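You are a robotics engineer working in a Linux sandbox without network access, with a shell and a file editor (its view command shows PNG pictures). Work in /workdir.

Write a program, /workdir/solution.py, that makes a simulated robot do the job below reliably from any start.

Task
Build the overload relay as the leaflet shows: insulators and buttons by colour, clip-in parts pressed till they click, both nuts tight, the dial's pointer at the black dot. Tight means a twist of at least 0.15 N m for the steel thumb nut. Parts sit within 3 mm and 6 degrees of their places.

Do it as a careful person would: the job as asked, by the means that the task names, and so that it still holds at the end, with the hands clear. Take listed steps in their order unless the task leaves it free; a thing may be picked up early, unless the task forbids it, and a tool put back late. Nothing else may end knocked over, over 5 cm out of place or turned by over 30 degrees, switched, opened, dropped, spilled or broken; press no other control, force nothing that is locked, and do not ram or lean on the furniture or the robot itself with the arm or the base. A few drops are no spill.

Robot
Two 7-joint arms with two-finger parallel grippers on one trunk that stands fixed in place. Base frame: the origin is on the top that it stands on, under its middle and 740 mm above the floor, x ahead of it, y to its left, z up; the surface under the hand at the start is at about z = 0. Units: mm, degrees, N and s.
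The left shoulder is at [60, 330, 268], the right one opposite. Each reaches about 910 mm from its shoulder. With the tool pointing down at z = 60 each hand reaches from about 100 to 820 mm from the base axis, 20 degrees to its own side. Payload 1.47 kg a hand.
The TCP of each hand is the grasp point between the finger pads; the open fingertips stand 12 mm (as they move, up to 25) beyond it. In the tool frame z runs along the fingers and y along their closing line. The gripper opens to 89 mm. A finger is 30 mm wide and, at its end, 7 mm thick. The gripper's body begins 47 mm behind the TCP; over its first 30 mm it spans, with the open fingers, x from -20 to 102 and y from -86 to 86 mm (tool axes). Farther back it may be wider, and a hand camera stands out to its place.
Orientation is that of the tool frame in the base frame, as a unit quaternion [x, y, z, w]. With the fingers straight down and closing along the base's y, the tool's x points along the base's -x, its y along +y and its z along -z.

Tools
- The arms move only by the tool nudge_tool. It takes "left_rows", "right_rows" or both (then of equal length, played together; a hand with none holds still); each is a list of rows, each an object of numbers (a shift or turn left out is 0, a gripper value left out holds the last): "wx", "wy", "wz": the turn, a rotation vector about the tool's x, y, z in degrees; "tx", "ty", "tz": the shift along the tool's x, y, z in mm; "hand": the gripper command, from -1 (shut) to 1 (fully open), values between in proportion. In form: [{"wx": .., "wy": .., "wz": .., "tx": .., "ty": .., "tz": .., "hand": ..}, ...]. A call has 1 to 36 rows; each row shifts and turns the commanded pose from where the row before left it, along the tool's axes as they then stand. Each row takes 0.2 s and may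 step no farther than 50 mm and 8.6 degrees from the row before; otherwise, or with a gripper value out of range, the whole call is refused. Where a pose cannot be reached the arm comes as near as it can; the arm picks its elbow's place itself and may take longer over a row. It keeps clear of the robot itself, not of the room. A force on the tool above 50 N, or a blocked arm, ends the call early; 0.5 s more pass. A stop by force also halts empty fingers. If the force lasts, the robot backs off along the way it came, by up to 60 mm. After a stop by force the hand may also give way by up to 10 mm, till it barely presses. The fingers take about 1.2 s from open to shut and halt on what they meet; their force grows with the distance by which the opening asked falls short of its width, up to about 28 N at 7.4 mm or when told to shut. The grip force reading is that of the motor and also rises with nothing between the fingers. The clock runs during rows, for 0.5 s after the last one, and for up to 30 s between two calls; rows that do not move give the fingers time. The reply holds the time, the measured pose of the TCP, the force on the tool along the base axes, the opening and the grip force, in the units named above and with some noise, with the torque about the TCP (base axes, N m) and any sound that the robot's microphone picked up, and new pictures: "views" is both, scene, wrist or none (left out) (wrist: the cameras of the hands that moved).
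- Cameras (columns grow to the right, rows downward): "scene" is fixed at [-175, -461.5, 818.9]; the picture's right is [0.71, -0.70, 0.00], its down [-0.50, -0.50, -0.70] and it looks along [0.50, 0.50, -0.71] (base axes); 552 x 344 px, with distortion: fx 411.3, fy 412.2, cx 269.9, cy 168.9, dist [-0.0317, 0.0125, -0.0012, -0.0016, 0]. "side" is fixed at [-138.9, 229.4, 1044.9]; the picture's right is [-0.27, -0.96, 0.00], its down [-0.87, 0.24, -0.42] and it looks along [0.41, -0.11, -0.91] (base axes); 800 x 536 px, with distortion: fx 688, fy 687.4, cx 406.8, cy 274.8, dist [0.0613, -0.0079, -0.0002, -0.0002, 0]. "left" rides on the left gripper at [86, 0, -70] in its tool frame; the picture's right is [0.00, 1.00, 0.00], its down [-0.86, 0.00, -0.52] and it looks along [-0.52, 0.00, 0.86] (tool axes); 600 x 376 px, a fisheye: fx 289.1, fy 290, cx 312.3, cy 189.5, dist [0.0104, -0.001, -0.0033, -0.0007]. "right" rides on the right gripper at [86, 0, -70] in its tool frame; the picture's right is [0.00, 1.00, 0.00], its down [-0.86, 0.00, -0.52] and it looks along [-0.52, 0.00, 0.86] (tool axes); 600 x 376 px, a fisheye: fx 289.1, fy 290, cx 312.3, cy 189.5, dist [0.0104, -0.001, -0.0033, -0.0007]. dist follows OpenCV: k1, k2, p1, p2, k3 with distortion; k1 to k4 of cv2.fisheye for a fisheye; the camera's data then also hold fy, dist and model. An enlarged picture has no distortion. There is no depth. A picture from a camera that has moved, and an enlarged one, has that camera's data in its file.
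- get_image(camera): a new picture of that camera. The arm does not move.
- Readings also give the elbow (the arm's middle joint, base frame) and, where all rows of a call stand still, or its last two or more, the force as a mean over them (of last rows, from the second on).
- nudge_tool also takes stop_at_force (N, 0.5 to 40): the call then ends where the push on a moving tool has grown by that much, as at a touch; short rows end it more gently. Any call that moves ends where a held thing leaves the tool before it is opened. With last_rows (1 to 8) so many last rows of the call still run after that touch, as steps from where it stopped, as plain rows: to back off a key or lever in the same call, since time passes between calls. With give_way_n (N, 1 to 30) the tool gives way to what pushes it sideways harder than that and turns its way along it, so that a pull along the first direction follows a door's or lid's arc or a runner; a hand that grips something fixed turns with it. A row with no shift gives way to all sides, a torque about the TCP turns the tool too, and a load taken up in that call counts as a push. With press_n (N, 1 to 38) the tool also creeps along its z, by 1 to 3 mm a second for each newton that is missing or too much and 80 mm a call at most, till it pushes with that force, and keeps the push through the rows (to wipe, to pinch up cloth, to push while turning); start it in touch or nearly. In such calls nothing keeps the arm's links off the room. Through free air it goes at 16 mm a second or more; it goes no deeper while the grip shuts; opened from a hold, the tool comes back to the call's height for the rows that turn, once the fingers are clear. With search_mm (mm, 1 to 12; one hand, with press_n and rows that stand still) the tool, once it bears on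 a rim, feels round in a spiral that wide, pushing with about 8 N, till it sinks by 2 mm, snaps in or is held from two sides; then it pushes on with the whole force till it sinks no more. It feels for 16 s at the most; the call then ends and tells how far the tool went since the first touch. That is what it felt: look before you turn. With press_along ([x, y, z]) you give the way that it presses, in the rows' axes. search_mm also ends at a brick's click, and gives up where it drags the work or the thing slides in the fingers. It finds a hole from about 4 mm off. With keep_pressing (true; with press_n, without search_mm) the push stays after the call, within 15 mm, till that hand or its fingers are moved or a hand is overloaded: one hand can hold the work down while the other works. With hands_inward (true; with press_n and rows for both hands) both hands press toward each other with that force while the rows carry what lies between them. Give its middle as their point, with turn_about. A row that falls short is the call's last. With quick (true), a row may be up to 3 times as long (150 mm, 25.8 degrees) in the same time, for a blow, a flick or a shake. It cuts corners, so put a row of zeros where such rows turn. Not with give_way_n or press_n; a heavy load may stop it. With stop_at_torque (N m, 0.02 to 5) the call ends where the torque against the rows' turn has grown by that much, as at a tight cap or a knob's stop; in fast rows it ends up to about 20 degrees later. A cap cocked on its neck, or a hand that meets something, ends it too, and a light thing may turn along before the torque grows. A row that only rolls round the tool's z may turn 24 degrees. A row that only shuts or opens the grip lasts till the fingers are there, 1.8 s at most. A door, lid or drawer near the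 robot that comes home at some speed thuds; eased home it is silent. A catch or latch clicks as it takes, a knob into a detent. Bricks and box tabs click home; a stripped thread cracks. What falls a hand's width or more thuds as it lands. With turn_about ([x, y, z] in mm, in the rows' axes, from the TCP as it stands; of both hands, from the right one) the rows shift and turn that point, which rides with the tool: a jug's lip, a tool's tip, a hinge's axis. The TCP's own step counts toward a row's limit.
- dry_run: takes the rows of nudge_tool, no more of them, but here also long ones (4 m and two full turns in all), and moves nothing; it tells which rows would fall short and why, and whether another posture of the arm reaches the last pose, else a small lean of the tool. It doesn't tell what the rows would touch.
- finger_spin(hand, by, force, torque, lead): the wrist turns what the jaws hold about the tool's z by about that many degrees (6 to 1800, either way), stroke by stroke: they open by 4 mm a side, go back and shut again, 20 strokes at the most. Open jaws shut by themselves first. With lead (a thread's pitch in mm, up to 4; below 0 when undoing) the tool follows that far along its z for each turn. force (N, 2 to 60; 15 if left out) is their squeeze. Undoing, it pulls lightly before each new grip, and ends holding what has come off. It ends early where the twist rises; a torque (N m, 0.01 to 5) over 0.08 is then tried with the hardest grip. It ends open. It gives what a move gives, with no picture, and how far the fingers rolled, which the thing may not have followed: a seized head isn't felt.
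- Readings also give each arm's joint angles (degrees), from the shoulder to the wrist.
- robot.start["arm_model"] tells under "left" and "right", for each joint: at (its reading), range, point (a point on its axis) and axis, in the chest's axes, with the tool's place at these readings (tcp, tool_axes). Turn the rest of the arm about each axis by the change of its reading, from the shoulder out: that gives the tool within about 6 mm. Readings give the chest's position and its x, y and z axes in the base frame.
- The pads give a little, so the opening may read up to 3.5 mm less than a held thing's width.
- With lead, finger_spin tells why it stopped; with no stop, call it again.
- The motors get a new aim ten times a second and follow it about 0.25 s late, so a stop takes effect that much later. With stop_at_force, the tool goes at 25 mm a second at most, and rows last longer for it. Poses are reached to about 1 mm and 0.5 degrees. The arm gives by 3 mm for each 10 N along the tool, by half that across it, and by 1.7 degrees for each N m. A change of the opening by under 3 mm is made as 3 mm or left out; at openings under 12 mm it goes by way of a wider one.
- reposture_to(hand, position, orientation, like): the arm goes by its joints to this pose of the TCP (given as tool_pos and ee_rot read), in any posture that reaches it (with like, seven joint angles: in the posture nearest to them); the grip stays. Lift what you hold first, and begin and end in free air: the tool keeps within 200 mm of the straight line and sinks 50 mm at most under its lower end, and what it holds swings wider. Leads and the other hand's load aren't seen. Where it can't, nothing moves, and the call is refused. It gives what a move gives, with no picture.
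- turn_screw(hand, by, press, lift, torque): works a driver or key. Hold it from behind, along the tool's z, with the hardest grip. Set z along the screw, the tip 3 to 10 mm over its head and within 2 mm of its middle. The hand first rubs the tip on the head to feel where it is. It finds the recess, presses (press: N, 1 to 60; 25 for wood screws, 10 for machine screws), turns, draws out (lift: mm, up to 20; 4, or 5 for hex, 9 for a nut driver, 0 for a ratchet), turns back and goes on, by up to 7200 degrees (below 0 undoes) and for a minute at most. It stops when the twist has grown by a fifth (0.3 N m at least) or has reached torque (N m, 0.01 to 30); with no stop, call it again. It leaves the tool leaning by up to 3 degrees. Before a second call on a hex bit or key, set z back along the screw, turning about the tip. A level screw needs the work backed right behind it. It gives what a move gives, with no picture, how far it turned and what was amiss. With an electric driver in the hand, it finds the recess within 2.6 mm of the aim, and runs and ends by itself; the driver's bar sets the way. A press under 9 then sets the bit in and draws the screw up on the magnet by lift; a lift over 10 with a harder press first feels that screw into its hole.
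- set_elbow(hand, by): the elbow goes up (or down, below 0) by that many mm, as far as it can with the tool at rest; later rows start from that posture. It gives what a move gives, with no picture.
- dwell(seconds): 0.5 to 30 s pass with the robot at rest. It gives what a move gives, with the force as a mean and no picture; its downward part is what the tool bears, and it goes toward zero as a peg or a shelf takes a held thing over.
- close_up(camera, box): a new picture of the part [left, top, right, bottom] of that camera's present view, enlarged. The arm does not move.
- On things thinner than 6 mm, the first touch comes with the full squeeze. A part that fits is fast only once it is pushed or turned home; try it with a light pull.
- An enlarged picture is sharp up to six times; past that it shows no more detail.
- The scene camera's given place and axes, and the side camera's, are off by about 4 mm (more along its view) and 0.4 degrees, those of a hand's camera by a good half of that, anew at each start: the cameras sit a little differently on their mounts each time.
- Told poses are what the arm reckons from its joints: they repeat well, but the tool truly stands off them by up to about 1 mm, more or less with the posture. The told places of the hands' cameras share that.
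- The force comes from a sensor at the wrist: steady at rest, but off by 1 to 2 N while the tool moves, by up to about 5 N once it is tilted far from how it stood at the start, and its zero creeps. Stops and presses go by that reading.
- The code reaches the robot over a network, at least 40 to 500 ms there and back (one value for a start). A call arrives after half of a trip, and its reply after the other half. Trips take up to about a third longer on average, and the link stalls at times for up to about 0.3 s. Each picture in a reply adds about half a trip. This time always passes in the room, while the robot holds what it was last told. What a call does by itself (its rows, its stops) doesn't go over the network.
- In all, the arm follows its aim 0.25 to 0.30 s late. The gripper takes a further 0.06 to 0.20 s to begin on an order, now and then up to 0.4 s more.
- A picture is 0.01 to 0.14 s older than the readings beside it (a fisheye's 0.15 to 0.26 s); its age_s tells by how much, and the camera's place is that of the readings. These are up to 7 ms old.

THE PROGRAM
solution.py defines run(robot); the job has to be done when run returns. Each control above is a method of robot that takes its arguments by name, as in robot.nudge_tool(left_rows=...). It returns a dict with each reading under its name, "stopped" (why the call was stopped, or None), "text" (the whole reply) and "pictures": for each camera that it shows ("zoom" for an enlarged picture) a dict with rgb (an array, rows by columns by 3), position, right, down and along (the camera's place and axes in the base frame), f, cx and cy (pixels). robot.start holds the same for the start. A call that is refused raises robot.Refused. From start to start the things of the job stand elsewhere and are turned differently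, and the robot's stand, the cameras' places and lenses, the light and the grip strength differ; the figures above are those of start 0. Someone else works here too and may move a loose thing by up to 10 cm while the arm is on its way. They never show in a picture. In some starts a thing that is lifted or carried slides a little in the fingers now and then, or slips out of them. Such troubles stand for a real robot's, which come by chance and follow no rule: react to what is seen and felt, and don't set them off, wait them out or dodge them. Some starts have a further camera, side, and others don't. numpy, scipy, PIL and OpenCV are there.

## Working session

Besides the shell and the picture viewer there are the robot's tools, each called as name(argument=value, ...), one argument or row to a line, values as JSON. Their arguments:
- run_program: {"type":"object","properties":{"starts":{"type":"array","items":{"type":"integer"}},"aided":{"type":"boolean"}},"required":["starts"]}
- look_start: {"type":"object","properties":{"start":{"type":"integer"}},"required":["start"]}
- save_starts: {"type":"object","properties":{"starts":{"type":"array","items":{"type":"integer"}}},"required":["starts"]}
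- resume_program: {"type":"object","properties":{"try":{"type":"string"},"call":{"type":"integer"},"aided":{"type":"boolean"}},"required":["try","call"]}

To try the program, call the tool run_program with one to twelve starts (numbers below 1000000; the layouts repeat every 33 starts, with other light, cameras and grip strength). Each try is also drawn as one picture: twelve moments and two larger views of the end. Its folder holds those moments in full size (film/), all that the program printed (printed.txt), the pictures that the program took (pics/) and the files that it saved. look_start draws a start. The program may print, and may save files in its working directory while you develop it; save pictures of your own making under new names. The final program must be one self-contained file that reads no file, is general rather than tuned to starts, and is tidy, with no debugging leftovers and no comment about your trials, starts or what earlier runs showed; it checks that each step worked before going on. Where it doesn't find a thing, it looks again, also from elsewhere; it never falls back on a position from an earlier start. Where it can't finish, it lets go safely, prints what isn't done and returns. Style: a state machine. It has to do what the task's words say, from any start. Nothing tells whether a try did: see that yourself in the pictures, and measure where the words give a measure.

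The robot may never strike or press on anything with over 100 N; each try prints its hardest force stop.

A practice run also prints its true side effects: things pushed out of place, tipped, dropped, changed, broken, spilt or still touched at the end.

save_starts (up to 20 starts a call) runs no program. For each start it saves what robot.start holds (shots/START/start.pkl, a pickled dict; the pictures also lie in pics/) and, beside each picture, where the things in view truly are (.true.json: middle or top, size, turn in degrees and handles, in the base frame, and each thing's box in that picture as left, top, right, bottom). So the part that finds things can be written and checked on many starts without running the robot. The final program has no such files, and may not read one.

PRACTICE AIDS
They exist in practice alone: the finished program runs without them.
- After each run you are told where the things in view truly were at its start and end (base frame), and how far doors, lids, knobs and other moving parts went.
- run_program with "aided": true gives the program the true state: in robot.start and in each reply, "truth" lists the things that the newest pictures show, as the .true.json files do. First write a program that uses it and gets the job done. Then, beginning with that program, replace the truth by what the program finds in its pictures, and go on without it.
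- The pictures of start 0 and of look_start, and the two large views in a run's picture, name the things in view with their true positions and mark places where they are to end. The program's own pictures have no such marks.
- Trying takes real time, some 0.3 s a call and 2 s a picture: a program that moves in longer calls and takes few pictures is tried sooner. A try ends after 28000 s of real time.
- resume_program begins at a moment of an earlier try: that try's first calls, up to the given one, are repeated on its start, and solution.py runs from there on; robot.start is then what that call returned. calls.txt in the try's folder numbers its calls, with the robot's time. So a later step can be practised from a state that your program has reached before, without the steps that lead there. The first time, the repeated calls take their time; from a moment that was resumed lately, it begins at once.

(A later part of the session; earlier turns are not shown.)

```bash
cd /workdir && cat src/s6_arm.py src/s7_plan.py src/s8_rig.py
```

```text
# ---------------------------------------------------------------------------------------
# The arms: kinematics and the balls that stand for their links
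# ---------------------------------------------------------------------------------------

# Link, then centre and radius; of the right arm from its shoulder, with all joints at zero.
LINK_BALLS = np.array([
    (0, 0, 0, -215, 50), (0, 0, 0, -150, 48), (1, 0, 0, -88, 50), (1, 0, 0, -10, 54),
    (2, 0, 70, -5, 48), (2, 0, 85, 50, 38), (2, 0, 68, 108, 50), (2, 0, 5, 112, 52), (2, 3, 0, 185, 45),
    (3, 20, 0, 245, 44), (3, 52, 20, 293, 44),
    (4, 52, -25, 293, 46), (4, 55, -66, 297, 43), (4, 15, -80, 337, 36), (4, -27, -60, 377, 46),
    (4, -27, -5, 382, 48), (4, -24, 0, 440, 44),
    (5, -24, 0, 480, 42), (5, -25, -35, 530, 34), (5, -25, -72, 580, 30), (5, -25, -58, 636, 44),
    (6, -25, 5, 638, 50), (6, -62, 0, 636, 48), (6, -100, 0, 632, 46), (6, -100, 0, 690, 44)], float)


class Arm:
    def __init__(self, hand, start):
        model = start["arm_model"][hand]
        chest = shift(*start["chest position"])
        chest[:3, :3] = np.array(start["chest axes"]).T
        self.low, self.high = np.array(model["range"], float).T
        self.points = apply(chest, model["point"])
        self.axes = unit(np.array(model["axis"]) @ chest[:3, :3].T)
        tool = shift(*model["tcp"])
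        tool[:3, :3] = Rotation.from_matrix(np.array(model["tool_axes"]).T).as_matrix()
        to_zero = self.links(-np.array([model["at"]]))[0]
        self.tool_at_zero = to_zero[7] @ chest @ tool
        self.points = np.array([apply(t, p) for t, p in zip(to_zero, self.points)])
        self.axes = np.array([t[:3, :3] @ a for t, a in zip(to_zero, self.axes)])
        self.shoulder = self.points[0]
        self.ball_link = LINK_BALLS[:, 0].astype(int)
        self.ball_centre = self.shoulder + LINK_BALLS[:, 1:4] * (1, -1 if hand == "left" else 1, 1)

    def links(self, postures):
        """For rows of joint angles: how the base and each of the seven links have moved."""
        angle = np.radians(postures)[..., None, None]
        skew = np.cross(np.eye(3), self.axes[:, None])
        joints = np.tile(np.eye(4), (len(postures), 8, 1, 1))
        joints[:, 1:, :3, :3] += np.sin(angle) * skew + (1 - np.cos(angle)) * (skew @ skew)
        joints[:, 1:, :3, 3] = self.points - (joints[:, 1:, :3, :3] @ self.points[..., None])[..., 0]
        for k in range(2, 8):
            joints[:, k] = joints[:, k - 1] @ joints[:, k]
        return joints

    def tools(self, postures):
        return self.links(postures)[:, 7] @ self.tool_at_zero

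    def balls(self, postures):
        links = self.links(postures)[:, self.ball_link]
        centres = (links[..., :3, :3] @ self.ball_centre[..., None])[..., 0] + links[..., :3, 3]
        return np.concatenate([centres, np.broadcast_to(LINK_BALLS[:, 4:], (*centres.shape[:2], 1))], -1)

    def solve(self, goals, seeds, settle=0.0, rounds=40):
        """Postures for tool poses, and which of them reach; settle draws the elbow upright."""
        postures = np.array(seeds, float)
        for count in range(rounds):
            links = self.links(postures)
            tools = links[:, 7] @ self.tool_at_zero
            offset = (goals[..., :3, 3] - tools[:, :3, 3]) / 300
            twist = Rotation.from_matrix(goals[..., :3, :3] @ tools[:, :3, :3].transpose(0, 2, 1)).as_rotvec()
            error = np.concatenate([offset, twist], 1)
            axes = (links[:, :7, :3, :3] @ self.axes[..., None])[..., 0]
            points = (links[:, :7, :3, :3] @ self.points[..., None])[..., 0] + links[:, :7, :3, 3]
            slope = np.concatenate([np.cross(axes, tools[:, None, :3, 3] - points) / 300, axes], 2).transpose(0, 2, 1)
            wish = np.zeros_like(postures)
            if settle and count < rounds - 6:
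                wish[:, 2] = -settle * postures[:, 2]
                wish += 0.5 * (np.clip(postures, self.low + 20, self.high - 20) - postures)
                wish = np.radians(wish)
            rest = error[..., None] - slope @ wish[..., None]
            gram = slope @ slope.transpose(0, 2, 1) + (1e-4 + 0.02 * dots(error, error))[:, None, None] * np.eye(6)
            change = np.degrees(wish + (slope.transpose(0, 2, 1) @ np.linalg.solve(gram, rest))[..., 0])
            change *= np.minimum(1, 35 / np.maximum(np.abs(change).max(1, keepdims=True), 1e-9))
            postures += change
            if settle:
                postures[:, ::2] = wrap(postures[:, ::2])
                postures[:, 1::2] = np.clip(postures, self.low + 2, self.high - 2)[:, 1::2]
        within = np.all((postures > self.low + 1) & (postures < self.high - 1), 1)
        return postures, within & (np.linalg.norm(error, axis=1) < 2e-3)


# ---------------------------------------------------------------------------------------
# The world as the robot knows it, and ways through it
# ---------------------------------------------------------------------------------------

TRAVEL_MARGIN = 14.0
LENS = np.array([86.0, 0.0, -70.0])
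POINTING_DOWN = turn(y=180)


class Trouble(Exception):
    """A step did not work out."""


class World:
    def __init__(self, arms):
        self.bench = None
        feet = [shift(*arm.shoulder[:2]) for arm in arms.values()]
        self.robot_plates = [(ARM_PLATE, foot) for foot in feet]
        self.robot_posts = [(MAST_FOOT, np.eye(4)), (MAST, MAST_AT)] + [(ARM_FOOT, foot) for foot in feet]
        self.stands, self.leaflet, self.things = [], [], []

    def plates(self):
        return self.stands + self.robot_plates

    def fittings(self):
        return self.plates() + self.robot_posts + self.leaflet

    def bodies(self, but=None):
        return self.fittings() + [(thing.kind.shape, thing.pose) for thing in self.things if thing is not but]

    def levels(self, point, radius):
        """The heights at which something may rest within a radius of a point."""
        levels = [self.bench[2, 3]]
        for shape, pose in self.stands:
            plate = shape.solids[0]
            outside = np.max(np.abs(apply(inverse(pose), point)[:2]) - plate.half[:2])
            if outside < -radius:
                return np.array([pose[2, 3] + 2 * plate.half[2]])
            if outside < radius:
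                levels.append(pose[2, 3] + 2 * plate.half[2])
        return np.array(levels)

    def clearance(self, balls, but=None):
        """How far each group of balls (centre and radius) is from all that stands still."""
        centres, radii = balls[..., :3], balls[..., 3]
        free = centres[..., 2] - radii
        if self.bench is not None:
            local = apply(inverse(self.bench), centres)
            neighbours = np.maximum(TABLE_HIGH[0] + 40 - np.abs(local[..., 0]), local[..., 2] - 320)
            free = np.min([local[..., 2], TABLE_HIGH[1] - local[..., 1], neighbours], 0) - radii
        for shape, pose in self.bodies(but):
            offset = centres - apply(pose, shape.centre)
            near = dots(offset, offset) < (shape.reach + radii + 50) ** 2
            if near.any():
                distance = shape.distance(apply(inverse(pose), centres[near])) - radii[near]
                free[near] = np.minimum(free[near], distance - shape.leeway)
        return np.minimum((free - 0.12 * (radii - 3)).min(-1), 50)


def carry_balls(poses, balls):
    """The balls of the tool frame, at each of several tool poses."""
    centres = np.einsum("nij,kj->nki", poses[:, :3, :3], balls[:, :3]) + poses[:, None, :3, 3]
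    return np.concatenate([centres, np.broadcast_to(balls[:, 3:], (*centres.shape[:2], 1))], -1)


def ball_gap(first, second):
    a, b = first[..., :3], second[..., :3]
    square = dots(a, a)[..., None] + dots(b, b)[..., None, :] - 2 * a @ np.swapaxes(b, -1, -2)
    return (np.sqrt(np.maximum(square, 0)) - first[..., 3, None] - second[..., None, :, 3]).min((-1, -2))


class Planner:
    """Postures and paths of one arm, with a given opening and load, while the other one rests."""

    SEEDS = np.array([(0, 0, 0, 110, 0, 70, 0), (0, 10, 0, 100, 90, 80, 0), (0, 10, 0, 100, -90, 80, 0),
                      (0, 30, 0, 70, 0, 140, 0), (0, 10, 0, 130, 0, -20, 0), (0, 20, 0, 90, 160, -60, 0),
                      (0, 20, 0, 90, -160, -60, 0)], float)

    def __init__(self, arm, world, other_balls, load_balls, but=None):
        self.arm, self.world, self.other, self.load, self.but = arm, world, other_balls, load_balls, but

    def clearance(self, postures):
        links = self.arm.balls(postures)
        hand = carry_balls(self.arm.tools(postures), self.load)
        link = self.arm.ball_link
        moving = np.concatenate([links[:, link >= 2], hand], 1)
        own = np.minimum(ball_gap(hand, links[:, link <= 4]), ball_gap(links[:, link >= 5], links[:, link <= 2]))
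        wrist = ball_gap(hand, links[:, link == 5]) + 5
        return np.min([self.world.clearance(moving, self.but), own - 8, wrist, ball_gap(moving, self.other) - 20], 0)

    def strain(self, postures):
        """How awkward postures are: near joint limits, stretched, or with the elbow swung out."""
        room = np.minimum(postures - self.arm.low, self.arm.high - postures)
        return ((np.maximum(1 - room / 25, 0) ** 2).sum(-1) * 3 + np.maximum(1 - postures[..., 3] / 55, 0) * 4
                + np.abs(postures[..., 2]) / 90 + np.abs(postures[..., 4]) / 250
                + np.maximum(1 - np.abs(postures[..., 5]) / 25, 0))

    def postures(self, goals):
        """Postures that reach tool poses, and the number of the pose that each one reaches."""
        which = np.repeat(np.arange(len(goals)), len(self.SEEDS))
        seeds = np.tile(self.SEEDS, (len(goals), 1))
        wrist = goals[which, :3, 3] - 240 * goals[which, :3, 2] - self.arm.shoulder
        seeds[:, 0] = heading(wrist.T) * self.arm.axes[0, 2]
        tools = self.arm.tools(seeds)
        roll = np.arctan2(dots(tools[:, :3, 1], goals[which, :3, 0]), dots(tools[:, :3, 0], goals[which, :3, 0]))
        seeds[:, 6] = np.degrees(roll) * self.arm.axes[6, 2]
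        postures, reached = self.arm.solve(goals[which], seeds, settle=0.3, rounds=30)
        return postures[reached], which[reached]

    def approach(self, tracks, costs, margin=0.3):
        """The best of several straight tracks of tool poses, each from its innermost pose outward.

        Gives its number, its cost and the posture in free air, over its outer end, to enter it from.
        """
        tracks = np.asarray(tracks)
        postures, which = self.postures(tracks[:, 0])
        cost = np.asarray(costs, float)[which]
        worst = np.zeros(len(which))
        best = None
        stages = [(k, 0) for k in range(tracks.shape[1])] + [(-1, rise) for rise in range(25, 200, 25)]
        for count, (k, rise) in enumerate(stages):
            if not len(which):
                break
            moved, reached = self.arm.solve(shift(z=rise) @ tracks[which, k], postures, rounds=6)
            free = self.clearance(moved)
            worst = np.maximum(worst, self.strain(moved))
            keep = reached & (free > margin) & (np.abs(moved - postures).max(1) < 35)
            if count >= tracks.shape[1] - 1:
                done = keep & (free > TRAVEL_MARGIN + 4)
                total = np.where(done, cost + worst + rise / 150, np.inf)
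                if done.any() and (best is None or total.min() < best[1]):
                    best = which[total.argmin()], total.min(), moved[total.argmin()]
                keep &= ~done
            postures, which, cost, worst = moved[keep], which[keep], cost[keep], worst[keep]
        return best

    def is_free(self, start, end, margin):
        count = int(np.abs(end - start) @ (1, 1, 1, 1, 0.6, 0.6, 0.3) / 2.5) + 2
        postures = np.linspace(start, end, count + 1)[1:]
        return all(self.clearance(part).min() > margin for part in (postures[count // 2 % 6::6], postures))

    def path(self, start, end):
        """Postures from which straight moves of the joints lead to the end."""
        margin = min(TRAVEL_MARGIN, self.clearance(np.array([start, end])).min() - 2)
        if self.is_free(start, end, margin):
            return [end]
        ends = np.array([start, end])
        for rise in (50, 120, 220):
            lifted, reached = self.arm.solve(shift(z=rise) @ self.arm.tools(ends), ends, rounds=12)
            way = [start, *np.where(reached[:, None], lifted, ends), end]
            if all(self.is_free(a, b, margin) for a, b in zip(way, way[1:])):
                return self.shortened(way, margin)
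        return self.shortened(self.explored(start, end, margin), margin)

    def explored(self, start, end, margin):
        """A way found by growing random trees of postures from both ends."""
        random = np.random.default_rng(1)
        trees = [[[start]], [[end]]]
        low = np.maximum(np.minimum(start, end) - (50, 60, 25, 60, 40, 50, 30), self.arm.low + 5)
        high = np.minimum(np.maximum(start, end) + (50, 20, 25, 20, 40, 50, 30), self.arm.high - 5)
        for _ in range(400):
            posture = random.uniform(low, high)
            if self.clearance(posture[None])[0] < 25:
                continue
            joined = []
            for tree in trees:
                for way in sorted(tree, key=lambda way: np.abs(way[-1] - posture).sum())[:2]:
                    if self.is_free(way[-1], posture, margin):
                        tree.append(way + [posture])
                        joined.append(tree[-1])
                        break
            if len(joined) == 2:
                return joined[0] + joined[1][-2::-1]
        raise Trouble("no free way for the arm")

    def shortened(self, way, margin):
        kept, here = [], 0
        while here < len(way) - 1:
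            here = next(k for k in range(len(way) - 1, here, -1)
                        if k == here + 1 or self.is_free(way[here], way[k], margin))
            kept.append(way[here])
        return kept


def looking_poses(target, distance, slants, sight=24.0):
    """Tool poses whose camera sees a point, from all round; sight is its angle off the tool's z."""
    lens = shift(z=-distance) @ turn(y=sight) @ shift(*-LENS)
    return np.array([shift(*target) @ turn(z=yaw) @ POINTING_DOWN @ turn(y=-slant) @ lens
                     for slant in slants for yaw in range(0, 360, 20)])


# ---------------------------------------------------------------------------------------
# The robot: readings, moves and pictures
# ---------------------------------------------------------------------------------------

WIDEST = 88.8


def other_hand(hand):
    return HANDS[hand == "left"]


def row_of(move):
    return dict(zip(("tx", "ty", "tz", "wx", "wy", "wz"), map(float, (*move[:3, 3], *turn_of(move)))))


class Rig:
    def __init__(self, robot):
        self.robot, self.reading = robot, robot.start
        self.arms = {hand: Arm(hand, robot.start) for hand in HANDS}
        self.world = World(self.arms)
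        self.lenses = {hand: View(robot.start["pictures"][hand], self.tool(hand)) for hand in HANDS}
        self.mounts = {hand: np.zeros(6) for hand in HANDS}
        self.rests = {hand: self.posture(hand) for hand in HANDS}
        self.loads = dict.fromkeys(HANDS)
        self.is_still = True

    def tool(self, hand):
        pose = shift(*self.reading[f"{hand}_tool_pos"])
        pose[:3, :3] = Rotation.from_quat(self.reading[f"{hand}_ee_rot"]).as_matrix()
        return pose

    def posture(self, hand):
        return np.array(self.reading[f"{hand}_joint angles"])

    def gap(self, hand):
        return self.reading[f"{hand}_finger_gap"]

    def force(self, hand):
        return np.array(self.reading[f"{hand}_force"])

    def call(self, control, **arguments):
        self.reading = getattr(self.robot, control)(**arguments)
        self.is_still = control == "dwell"
        return self.reading

    def pause(self):
        self.call("dwell", seconds=0.5)

    def play(self, hand, rows, **options):
        """Plays rows; tells why they were stopped, if they were."""
        for first in range(0, len(rows), 36):
            if self.call("nudge_tool", **{f"{hand}_rows": rows[first:first + 36]}, **options)["stopped"]:
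                break
        return self.reading["stopped"]

    def rows_to(self, hand, goal, pace):
        here = self.tool(hand)
        distance, angle = apart(here, goal)
        poses = [between(here, goal, s) for s in np.linspace(0, 1, int(max(distance / pace, angle / 6)) + 2)]
        return [row_of(inverse(a) @ b) for a, b in zip(poses, poses[1:])]

    def glide(self, hand, goal, pace=20.0):
        """Moves the tool in a straight line through free air."""
        if self.play(hand, self.rows_to(hand, goal, pace)):
            raise Trouble(f"the {hand} hand was stopped on its way")

    def settle(self, hand, goal):
        """Takes out what a move has left of the way to its goal."""
        for _ in range(3):
            distance, angle = apart(self.tool(hand) @ shift(z=30), goal @ shift(z=30))
            if distance < 0.25 and angle < 0.3:
                break
            self.glide(hand, goal, 10.0)

    def grip(self, hand, gap):
        self.play(hand, [{"hand": float(np.clip(2 * gap / WIDEST - 1, -1, 1))}])

    def balls(self, hand, posture):
        arm = self.arms[hand]
        return np.concatenate([arm.balls(posture[None])[0],
                               carry_balls(arm.tools(posture[None]), hand_balls(self.gap(hand)))[0]])

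    def planner(self, hand, gap=None, load=None, but=None, other_posture=None):
        """load is a shape and its pose in the tool frame; but is a thing that is no obstacle."""
        other = other_hand(hand)
        balls = hand_balls(self.gap(hand) if gap is None else gap)
        if load is not None:
            balls = np.concatenate([balls, carry_balls(load[1][None], load[0].balls())[0]])
        other_balls = self.balls(other, self.rests[other] if other_posture is None else other_posture)
        return Planner(self.arms[hand], self.world, other_balls, balls, but)

    def travel(self, hand, posture):
        """Sends the other arm to rest, then this one to a posture."""
        other = other_hand(hand)
        self.swing(other, self.rests[other])
        self.swing(hand, posture)

    def swing(self, hand, goal):
        arm, start = self.arms[hand], self.posture(hand)
        distance, angle = apart(*arm.tools(np.array([start, goal])))
        if distance < 3 and angle < 1.5 and np.abs(arm.balls(start[None]) - arm.balls(goal[None])).max() < 30:
            return
        planner = self.planner(hand, load=self.loads[hand], other_posture=self.posture(other_hand(hand)))
        pending = planner.path(start, goal)
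        while pending:
            tools = arm.tools(np.linspace(start, pending[0], 13))
            places = tools[:, :3, 3]
            bow = np.linalg.norm(places - np.linspace(places[0], places[-1], 13), axis=1).max()
            if bow > 110 or places[:, 2].min() < min(places[0, 2], places[-1, 2]) - 25:
                pending.insert(0, (start + pending[0]) / 2)
                continue
            start = pending.pop(0)
            try:
                self.call("reposture_to", hand=hand, position=places[-1].tolist(), like=start.tolist(),
                          orientation=Rotation.from_matrix(tools[-1, :3, :3]).as_quat().tolist())
            except self.robot.Refused as refusal:
                raise Trouble(f"the {hand} arm can't go there: {refusal}") from refusal
            astray = np.abs(arm.balls(self.posture(hand)[None]) - arm.balls(start[None])).max() > 40
            if self.reading["stopped"] or astray:
                raise Trouble(f"the {hand} arm did not get where it was sent")

    def snap(self, hand, target=None, width=None):
        """An enlarged picture of a hand's camera: about that many mm round a point, or all that it sees."""
        if not self.is_still:
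            self.pause()
        lens, tool = self.lenses[hand], self.tool(hand)
        corners = [0, 0, *lens.size]
        if target is not None:
            camera = tool @ inverse(lens.tool) @ lens.corrected(self.mounts[hand])
            half = np.clip(lens.focal[0] * np.arctan(width / 2 / np.linalg.norm(target - camera[:3, 3])), 30, 180)
            middle = np.clip(lens.project(target, camera), half, lens.size - half)
            corners = [*(middle - half), *(middle + half)]
        picture = self.robot.close_up(camera=hand, box=np.round(corners).astype(int).tolist())["pictures"]["zoom"]
        view = View(picture, tool, self.gap(hand), self.mounts[hand])
        view.arm_balls = np.concatenate([self.arms[hand].balls(self.posture(hand)[None])[0],
                                         self.balls(other_hand(hand), self.posture(other_hand(hand)))])
        return view

    def look_from(self, hands, poses, costs):
        """Brings the hand that suits best to one of the poses, and tells which hand."""
        options = []
        for hand in hands:
            planner = self.planner(hand)
            postures, which = planner.postures(poses)
            if len(which):
                cost = costs[which] + planner.strain(postures) + np.abs(postures - self.posture(hand)).max(1) / 200
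                cost[planner.clearance(postures) < TRAVEL_MARGIN + 8] = np.inf
                options += [(cost.min(), hand, postures[cost.argmin()])] if cost.min() < np.inf else []
        if not options:
            raise Trouble("no hand can look from there")
        _, hand, posture = min(options, key=lambda option: option[0])
        self.travel(hand, posture)
        return hand
```

```bash
cd /workdir && cat src/sa_scout.py dev/harness.py dev/vt.py dev/t11.py dev/e4.py dev/e5.py dev/tools.py dev/truth.py
```

```text
# ---------------------------------------------------------------------------------------
# Looking round
# ---------------------------------------------------------------------------------------

HIGH = 385.0
LEAFLET_ROOM = Shape([box(800, 330, 0, 280, at=(0, 275), edges="")])
TILES = [(u, v) for u, v in ((-390, -170), (-390, 130), (-130, 130), (-130, -170),
                             (130, -170), (130, 130), (390, 130), (390, -170))]


class Scout:
    def __init__(self, rig):
        self.rig, self.world = rig, rig.world

    def rise(self):
        lifts = {hand: max(HIGH - self.rig.tool(hand)[2, 3], 0) for hand in HANDS}
        self.rig.call("nudge_tool", **{f"{hand}_rows": [row_of(shift(*self.rig.tool(hand)[2, :3] * lift / 6))] * 6
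                                       for hand, lift in lifts.items()})

    def find_bench(self):
        """Finds the fixture in the wide pictures of both hands."""
        guess = shift(300, 0, -5) @ turn(z=-90)
        sightings = []
        for hand in HANDS:
            view = self.rig.snap(hand)
            _, pose = spot_fixture(view, guess, 480, 5.0, np.arange(-66, 67, 6))
            sightings.append(spot_fixture(view, pose, 300, 3.0, np.arange(-8, 9)))
        score, pose = max(sightings, key=lambda sighting: sighting[0])
        print("bench", [s[0] for s in sightings], pose[:3, 3].round(1), heading(pose[:, 0]).round(1))
        if score < 0.65:
            raise Trouble("the fixture is not in sight")
        self.set_bench(pose)

    def set_bench(self, bench):
        self.world.bench = bench
        self.world.stands = [(FIXTURE, bench), (PIN_STAND, bench @ PIN_STAND_AT), (BARRIER_STAND, bench @ BARRIER_STAND_AT)]

    def choose_rests(self):
        for hand in HANDS:
            postures = np.array([(swivel, -40, 0, 125, 0, 95, 0) for swivel in (-60, -75, -90, -45, -110, -130)], float)
            free = self.rig.planner(hand).clearance(postures)
            self.rig.rests[hand] = postures[np.argmax(np.minimum(free, 25))]

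    def look_at(self, hands, target, distance, slants, sight=24.0, away=None):
        """Brings a camera to look at a point, as near the first slant as it can; tells which."""
        poses = looking_poses(target, distance, slants, sight)
        costs = np.repeat(np.abs(np.array(slants) - slants[0]) / 15, len(poses) // len(slants))
        if away is not None:
            costs = costs + 4 * (1 - unit(np.cross(poses[:, :3, 1], Z)) @ away)
        return self.rig.look_from(hands, poses, costs)

    def find_leaflet(self):
        bench = self.world.bench
        self.world.leaflet = [(LEAFLET_ROOM, bench)]
        self.choose_rests()
        target = apply(bench, (0, 215, 90))
        hand = self.look_at(HANDS, target, 480, (25, 15, 35), 12.0, bench[:3, 1])
        foot, score = find_leaflet([self.rig.snap(hand)], bench)
        print("leaflet", hand, score, (inverse(bench) @ foot)[:2, 3], heading((inverse(bench) @ foot)[:, 0]))
        if score < 0.3:
            raise Trouble("the leaflet is not in sight")
        self.world.leaflet = [(LEAFLET, side @ LEAFLET_LEAN) for side in (foot, foot @ shift(y=300) @ turn(z=180))]
        self.choose_rests()
        return hand

    def calibrate(self, hand):
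        bench = self.world.bench
        target = apply(bench, (0, 0, 20))
        views, poses = [], []
        for slant, bearing in ((28, 0), (5, 90), (45, 90), (28, 180)):
            self.look_at([hand], target, 250, (slant, slant + 8, slant - 8), 22.0, (bench @ turn(z=bearing))[:3, 0])
            view = self.rig.snap(hand, target, 250)
            pose, share = locate_fixture(view, bench)
            print("  calib view", share, (inverse(bench) @ pose)[:3, 3].round(1), self.rig.posture(hand).round())
            if share > 0.5:
                views.append(view)
                poses.append(pose)
        if len(views) < 3:
            raise Trouble("the fixture is not plain to see")
        self.rig.mounts[hand], bench = calibrate(views, poses)
        print("calib", hand, self.rig.mounts[hand].round(2), bench[:3, 3].round(2), turn_of(bench).round(2))
        self.set_bench(bench)

    def survey(self):
        for u, v in TILES:
            target = apply(self.world.bench, (u, v, 0))
            hand = self.look_at(HANDS, target, 420, (0, 10, 20, 30), 20.0)
            self.rig.snap(hand, target, 410)




# ---- development harness
import pickle as _pickle, time as _time, traceback as _tb, sys as _sys
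np.set_printoptions(suppress=True, linewidth=170)
_LOG = {"calls": [], "views": []}
class _Recorder:
    def __init__(self, robot):
        self._robot = robot; self.start = robot.start; self.Refused = robot.Refused
    def __getattr__(self, name):
        def method(**k):
            t = _time.time()
            r = getattr(self._robot, name)(**k)
            _LOG["calls"].append((name, k, {a: b for a, b in r.items() if a != "pictures"}, _time.time() - t))
            if "zoom" in r.get("pictures", {}):
                _LOG["pic"] = {a: b for a, b in r["pictures"]["zoom"].items() if a != "rgb"}
            return r
        return method
_snap = Rig.snap
def _logged_snap(self, hand, *a, **k):
    v = _snap(self, hand, *a, **k)
    _LOG["views"].append(dict(call=len(_LOG["calls"]), pic=_LOG["pic"], hand=hand, tool=v.tool, gap=v.gap, mount=self.mounts[hand].copy(),
                              balls=v.arm_balls, by=_sys._getframe(1).f_code.co_name, bench=self.world.bench,
                              things=[(t.name, t.pose) for t in self.world.things]))
    _LOG["leaflet"] = [p for _, p in self.world.leaflet]; _LOG["bench"] = self.world.bench; _LOG["mounts"] = self.mounts
    return v
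Rig.snap = _logged_snap
_print = print
def print(*a, **k):
    with open("log.txt", "a") as f: _print("[%d]" % len(_LOG["calls"]), *a, **k, file=f)
def say(*a):
    print(*a); _print("[%d]" % len(_LOG["calls"]), *a)
_run = run
def run(robot):
    t = _time.time(); c = _time.process_time()
    _LOG["start"] = {a: b for a, b in robot.start.items() if a != "pictures"}
    try:
        _run(_Recorder(robot))
    except Exception:
        print(_tb.format_exc()); _print(_tb.format_exc()[-300:])
    finally:
        _pickle.dump(_LOG, open("log.pkl", "wb"))
        print("real %.0f s, cpu %.0f s, calls %d, pictures %d" % (_time.time() - t, _time.process_time() - c, len(_LOG["calls"]), len(_LOG["views"])))
from tools import *
import glob
for f in sorted(glob.glob('/workdir/src/s*.py')): exec(compile(open(f).read(),f,'exec'))
def toolpose(st,h):
    T=shift(*st[h+'_tool_pos']); T[:3,:3]=Rotation.from_quat(st[h+'_ee_rot']).as_matrix(); return T
def lview(path,h,mount=None):
    p=load(path); return View(p,toolpose(p['state'],h),p['state'][h+'_finger_gap'],mount)
def draw(v,items,gamma=0.7,k=1,blockers=()):
    im=(255*(v.rgb/255.)**gamma).astype(np.uint8)
    im=cv2.resize(im,None,fx=k,fy=k,interpolation=cv2.INTER_CUBIC)
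    for sh,pose in items:
        _,_,px,n=v.visible_edges(sh,pose,blockers)
        for p in (px+0.5)*k-0.5: cv2.circle(im,(int(p[0]*16),int(p[1]*16)),14,(0,255,0),-1,cv2.LINE_AA,4)
    return im
def dims(shape,ms,poses):
    """per-solid corrections from matches"""
    for k,s in enumerate(shape.solids):
        A=[];B=[];W=[]
        for m,pose in zip(ms,poses):
            sel=shape.owner[m.numbers]==k
            if not sel.any(): continue
            P=m.points[sel]; r=m.misfit(pose)[sel]
            g=np.stack([(dots(m.view.project(apply(pose,P+0.01*e))-m.found[sel],m.normals[sel])-r)/0.01 for e in np.eye(3)],1)
            u=(P-s.centre)/np.maximum(s.half,1e-9)
            if s.is_mark: u[:,2]=1
            sx,sy=g[:,0]*u[:,0]/2,g[:,1]*u[:,1]/2
            if s.is_round: sx,sy=sx+sy,0*sy
            A.append(np.stack([g[:,0],g[:,1],sx,sy,g[:,2]*(1-u[:,2])/2,g[:,2]*(1+u[:,2])/2],1));B.append(r);W.append(m.trust[sel])
        if not A: continue
        A=np.concatenate(A);B=np.concatenate(B);W=np.concatenate(W); x=np.zeros(6)
        for c in [4,3,2,1.5,1,1,.7,.7,.7]:
            w=W/(1+((B+A@x)/c)**2)**2
            x=-np.linalg.solve((A.T*w)@A+np.eye(6)*0.3,(A.T*w)@B)
        sz=2*s.half[:2]+x[2:4]
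        print(k,'cyl' if s.is_round else 'box',s.colour,'size',sz[:1 if s.is_round else 2].round(2),'z',(s.centre[2]+np.array([-1,1])*s.half[2]+x[4:]).round(2),'at',(s.centre[:2]+x[:2]).round(2),'n',len(B),'good %.2f'%np.mean((np.abs(B+A@x)<0.8)*W))
np.set_printoptions(suppress=True,linewidth=160)
import os,json
def rundir(r):
    return r if os.path.isdir(str(r)) else glob.glob('/workdir/runs/%03d_*'%int(r))[0]
def rlog(r):
    d=rundir(r); L=load(d+'/log.pkl'); L['dir']=d; L['s']=int(d.split('start')[-1].split('_')[0]); fs=sorted(glob.glob(d+'/pics/*_zoom.png'),key=lambda f:int(os.path.basename(f).split('_')[0]))
    for m,f in zip(L['views'],fs[-len(L['views']):]): m['file']=f
    return L
def rview(m):
    p=dict(m['pic']); p['rgb']=cv2.imread(m['file'])[...,::-1].copy()
    v=View(p,m['tool'],m['gap'],m['mount']); v.arm_balls=m['balls']; v.hand=m['hand']; return v
def fitdims(vs,shape,pose,reaches=(5,3,2,1.2),sp=None,reach=1.5,out='/tmp/a.png',cols=4,size=480):
    pose,a=fit_pose(vs,shape,pose,level_spread(pose,5,3,.3,5) if sp is None else sp,reaches); print('agree',a)
    ps=[]
    for v in vs:
        S=np.zeros((6,2)); S[:3]=pose[:3,:3].T@v.camera[:3,:2]*0.5
        ps.append(fit_pose([v],shape,pose,S,(1,.7))[0])
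    dims(shape,[Match(v,shape,p,(),reach) for v,p in zip(vs,ps)],ps)
    if out: sheet([draw(v,[(shape,p)]) for v,p in zip(vs,ps)],out,cols,size)
    return pose
from t7 import *
import sys,time
def setup(L):
    W=World({h:Arm(h,L['start']) for h in HANDS}); B=W.bench=L['bench']
    W.stands=[(FIXTURE,B),(PIN_STAND,B@PIN_STAND_AT),(BARRIER_STAND,B@BARRIER_STAND_AT)]
    foot=L['leaflet'][0]@inverse(LEAFLET_LEAN)
    W.leaflet=[(LEAFLET, side @ LEAFLET_LEAN) for side in (foot, foot @ shift(y=300) @ turn(z=180))]
    white={}
    for h in HANDS:
        vs=[rview(dict(m,mount=L['mounts'][h])) for m in L['views'] if m['by']=='calibrate' and m['hand']==h]; white[h]=white_of(vs,[B]*len(vs))
    return W,white
if __name__=='__main__':
  bad=[];lab=[]
  for d in sorted(sum((glob.glob('/workdir/runs/'+a) for a in sys.argv[1:]),[])):
    L=rlog(d)
    if not any(m['by']=='survey' for m in L['views']): continue
    W,white=setup(L); T=truth(L['s']%33); t0=time.time(); hit={}; extra=[]; ims=[]
    for m in L['views']:
        if m['by']!='survey': continue
        v=rview(m); v.white=white[m['hand']]
        S=Search(v,W,[]); un=S.unexplained.copy(); found=S.things(KINDS)
        im=draw(v,[(t.kind.shape,t.pose) for t in found]); im0=im.copy(); im[un]=(255,0,255); ims.append(im)
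        for t in found:
            k=[i for i,q in enumerate(T) if t.name in q['name'] and np.linalg.norm((t.centre-q['centre'])[:2])<4]
            if k: hit.setdefault(k[0],[]).append(round(float(t.merit),2))
            else:
                extra.append((t.name,t.centre.round().astype(int).tolist(),round(float(t.merit),2)))
                if 'button' not in t.name and 'dial' not in t.name or t.merit<.6:
                    c=v.project(t.centre); bad.append(cv2.resize(cv2.getRectSubPix(im0,(100,100),tuple(map(float,c))),(300,300))); lab.append('%d %s %.2f'%(L['s'],t.name,t.merit))
    print(L['s'],'%.0fs'%(time.time()-t0),'MISS',[(q['name'],q['centre']) for i,q in enumerate(T) if i not in hit],'LOW',[(T[i]['name'],max(h)) for i,h in hit.items() if max(h)<.65],'\n   EXTRA',sorted(extra))
  sheet(ims,'/tmp/b.png',4,480)
  if bad: sheet(bad[:30],'/tmp/a.png',6,None,lab)
def run(robot):
    rig = Rig(robot); scout = Scout(rig)
    scout.rise(); scout.find_bench(); hand = scout.find_leaflet()
    scout.calibrate(hand); scout.calibrate(other_hand(hand))
    scout.survey()
def run(robot):
    rig = Rig(robot); scout = Scout(rig)
    scout.rise(); scout.find_bench(); hand = scout.find_leaflet()
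    scout.calibrate(hand); scout.calibrate(other_hand(hand))
    B = rig.world.bench
    T = {t['name']: np.array(t['centre']) for t in robot.start['truth']}
    def orbit(name, hand, p, dist, width, views):
        for slant, bearing in views:
            try:
                scout.look_at([hand], p, dist, (slant, slant - 8), 28.0, (B @ turn(z=bearing))[:3, 0])
                rig.snap(hand, p, width); _LOG['views'][-1]['by'] = name
            except Trouble as e: print(name, e)
    V = [(5, 90), (50, 90), (50, 180), (50, 270), (50, 0), (65, 225), (65, 315)]
    orbit('block', 'left', T['grey contact block'], 200, 115, V)
    orbit('bstand', 'left', apply(B @ BARRIER_STAND_AT, (0, 0, 15)), 200, 130, V[:5])
    orbit('heater', 'left', np.array([372., 216, 0]), 170, 60, V)
    orbit('housing', 'left', apply(B, (0, 5, 25)), 200, 150, [(3, 90), (25, 90), (25, 180), (25, 270), (25, 30)])
    orbit('pstand', 'right', apply(B @ PIN_STAND_AT, (0, 0, 15)), 220, 170, V[:5])
    orbit('inslying', 'right', T['blue insulator'], 200, 50, [(5, 90), (45, 90), (45, 270), (55, 100)])
    orbit('ins', 'right', T['yellow insulator'], 170, 45, V[:5])
    orbit('mast', 'right', np.array([0., 0, 60]), 400, 380, [(50, 180), (40, 240), (60, 270), (70, 180)])
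    orbit('foot', 'right', np.array([60., 330, 20]), 400, 300, [(50, 180), (50, 240)])
import pickle,glob,cv2,numpy as np
def load(p): return pickle.load(open(p,'rb'))
def sheet(ims,out,cols=3,size=None,labels=None):
    ims=[np.ascontiguousarray(i) for i in ims]
    if size: ims=[cv2.resize(i,(size,int(size*i.shape[0]/i.shape[1])),interpolation=cv2.INTER_AREA) for i in ims]
    h=max(i.shape[0] for i in ims); w=max(i.shape[1] for i in ims)
    rows=(len(ims)+cols-1)//cols
    S=np.zeros((rows*h,cols*w,3),np.uint8)
    for k,i in enumerate(ims):
        i=i.copy()
        if labels: cv2.putText(i,str(labels[k]),(3,14),0,0.45,(255,255,0),1,cv2.LINE_AA)
        S[k//cols*h:k//cols*h+i.shape[0],k%cols*w:k%cols*w+i.shape[1]]=i
    cv2.imwrite(out,S[...,::-1])
import json,glob,pickle
def truth(s):
    seen={}
    for f in glob.glob(f'/workdir/shots/{s}/pics/*.true.json'):
        for t in json.load(open(f))['things']:
            seen[(t['name'],tuple(t.get('centre',t.get('top',[]))))]=t
    return [seen[k] for k in sorted(seen)]
def start(s): return pickle.load(open(f'/workdir/shots/{s}/start.pkl','rb'))
```

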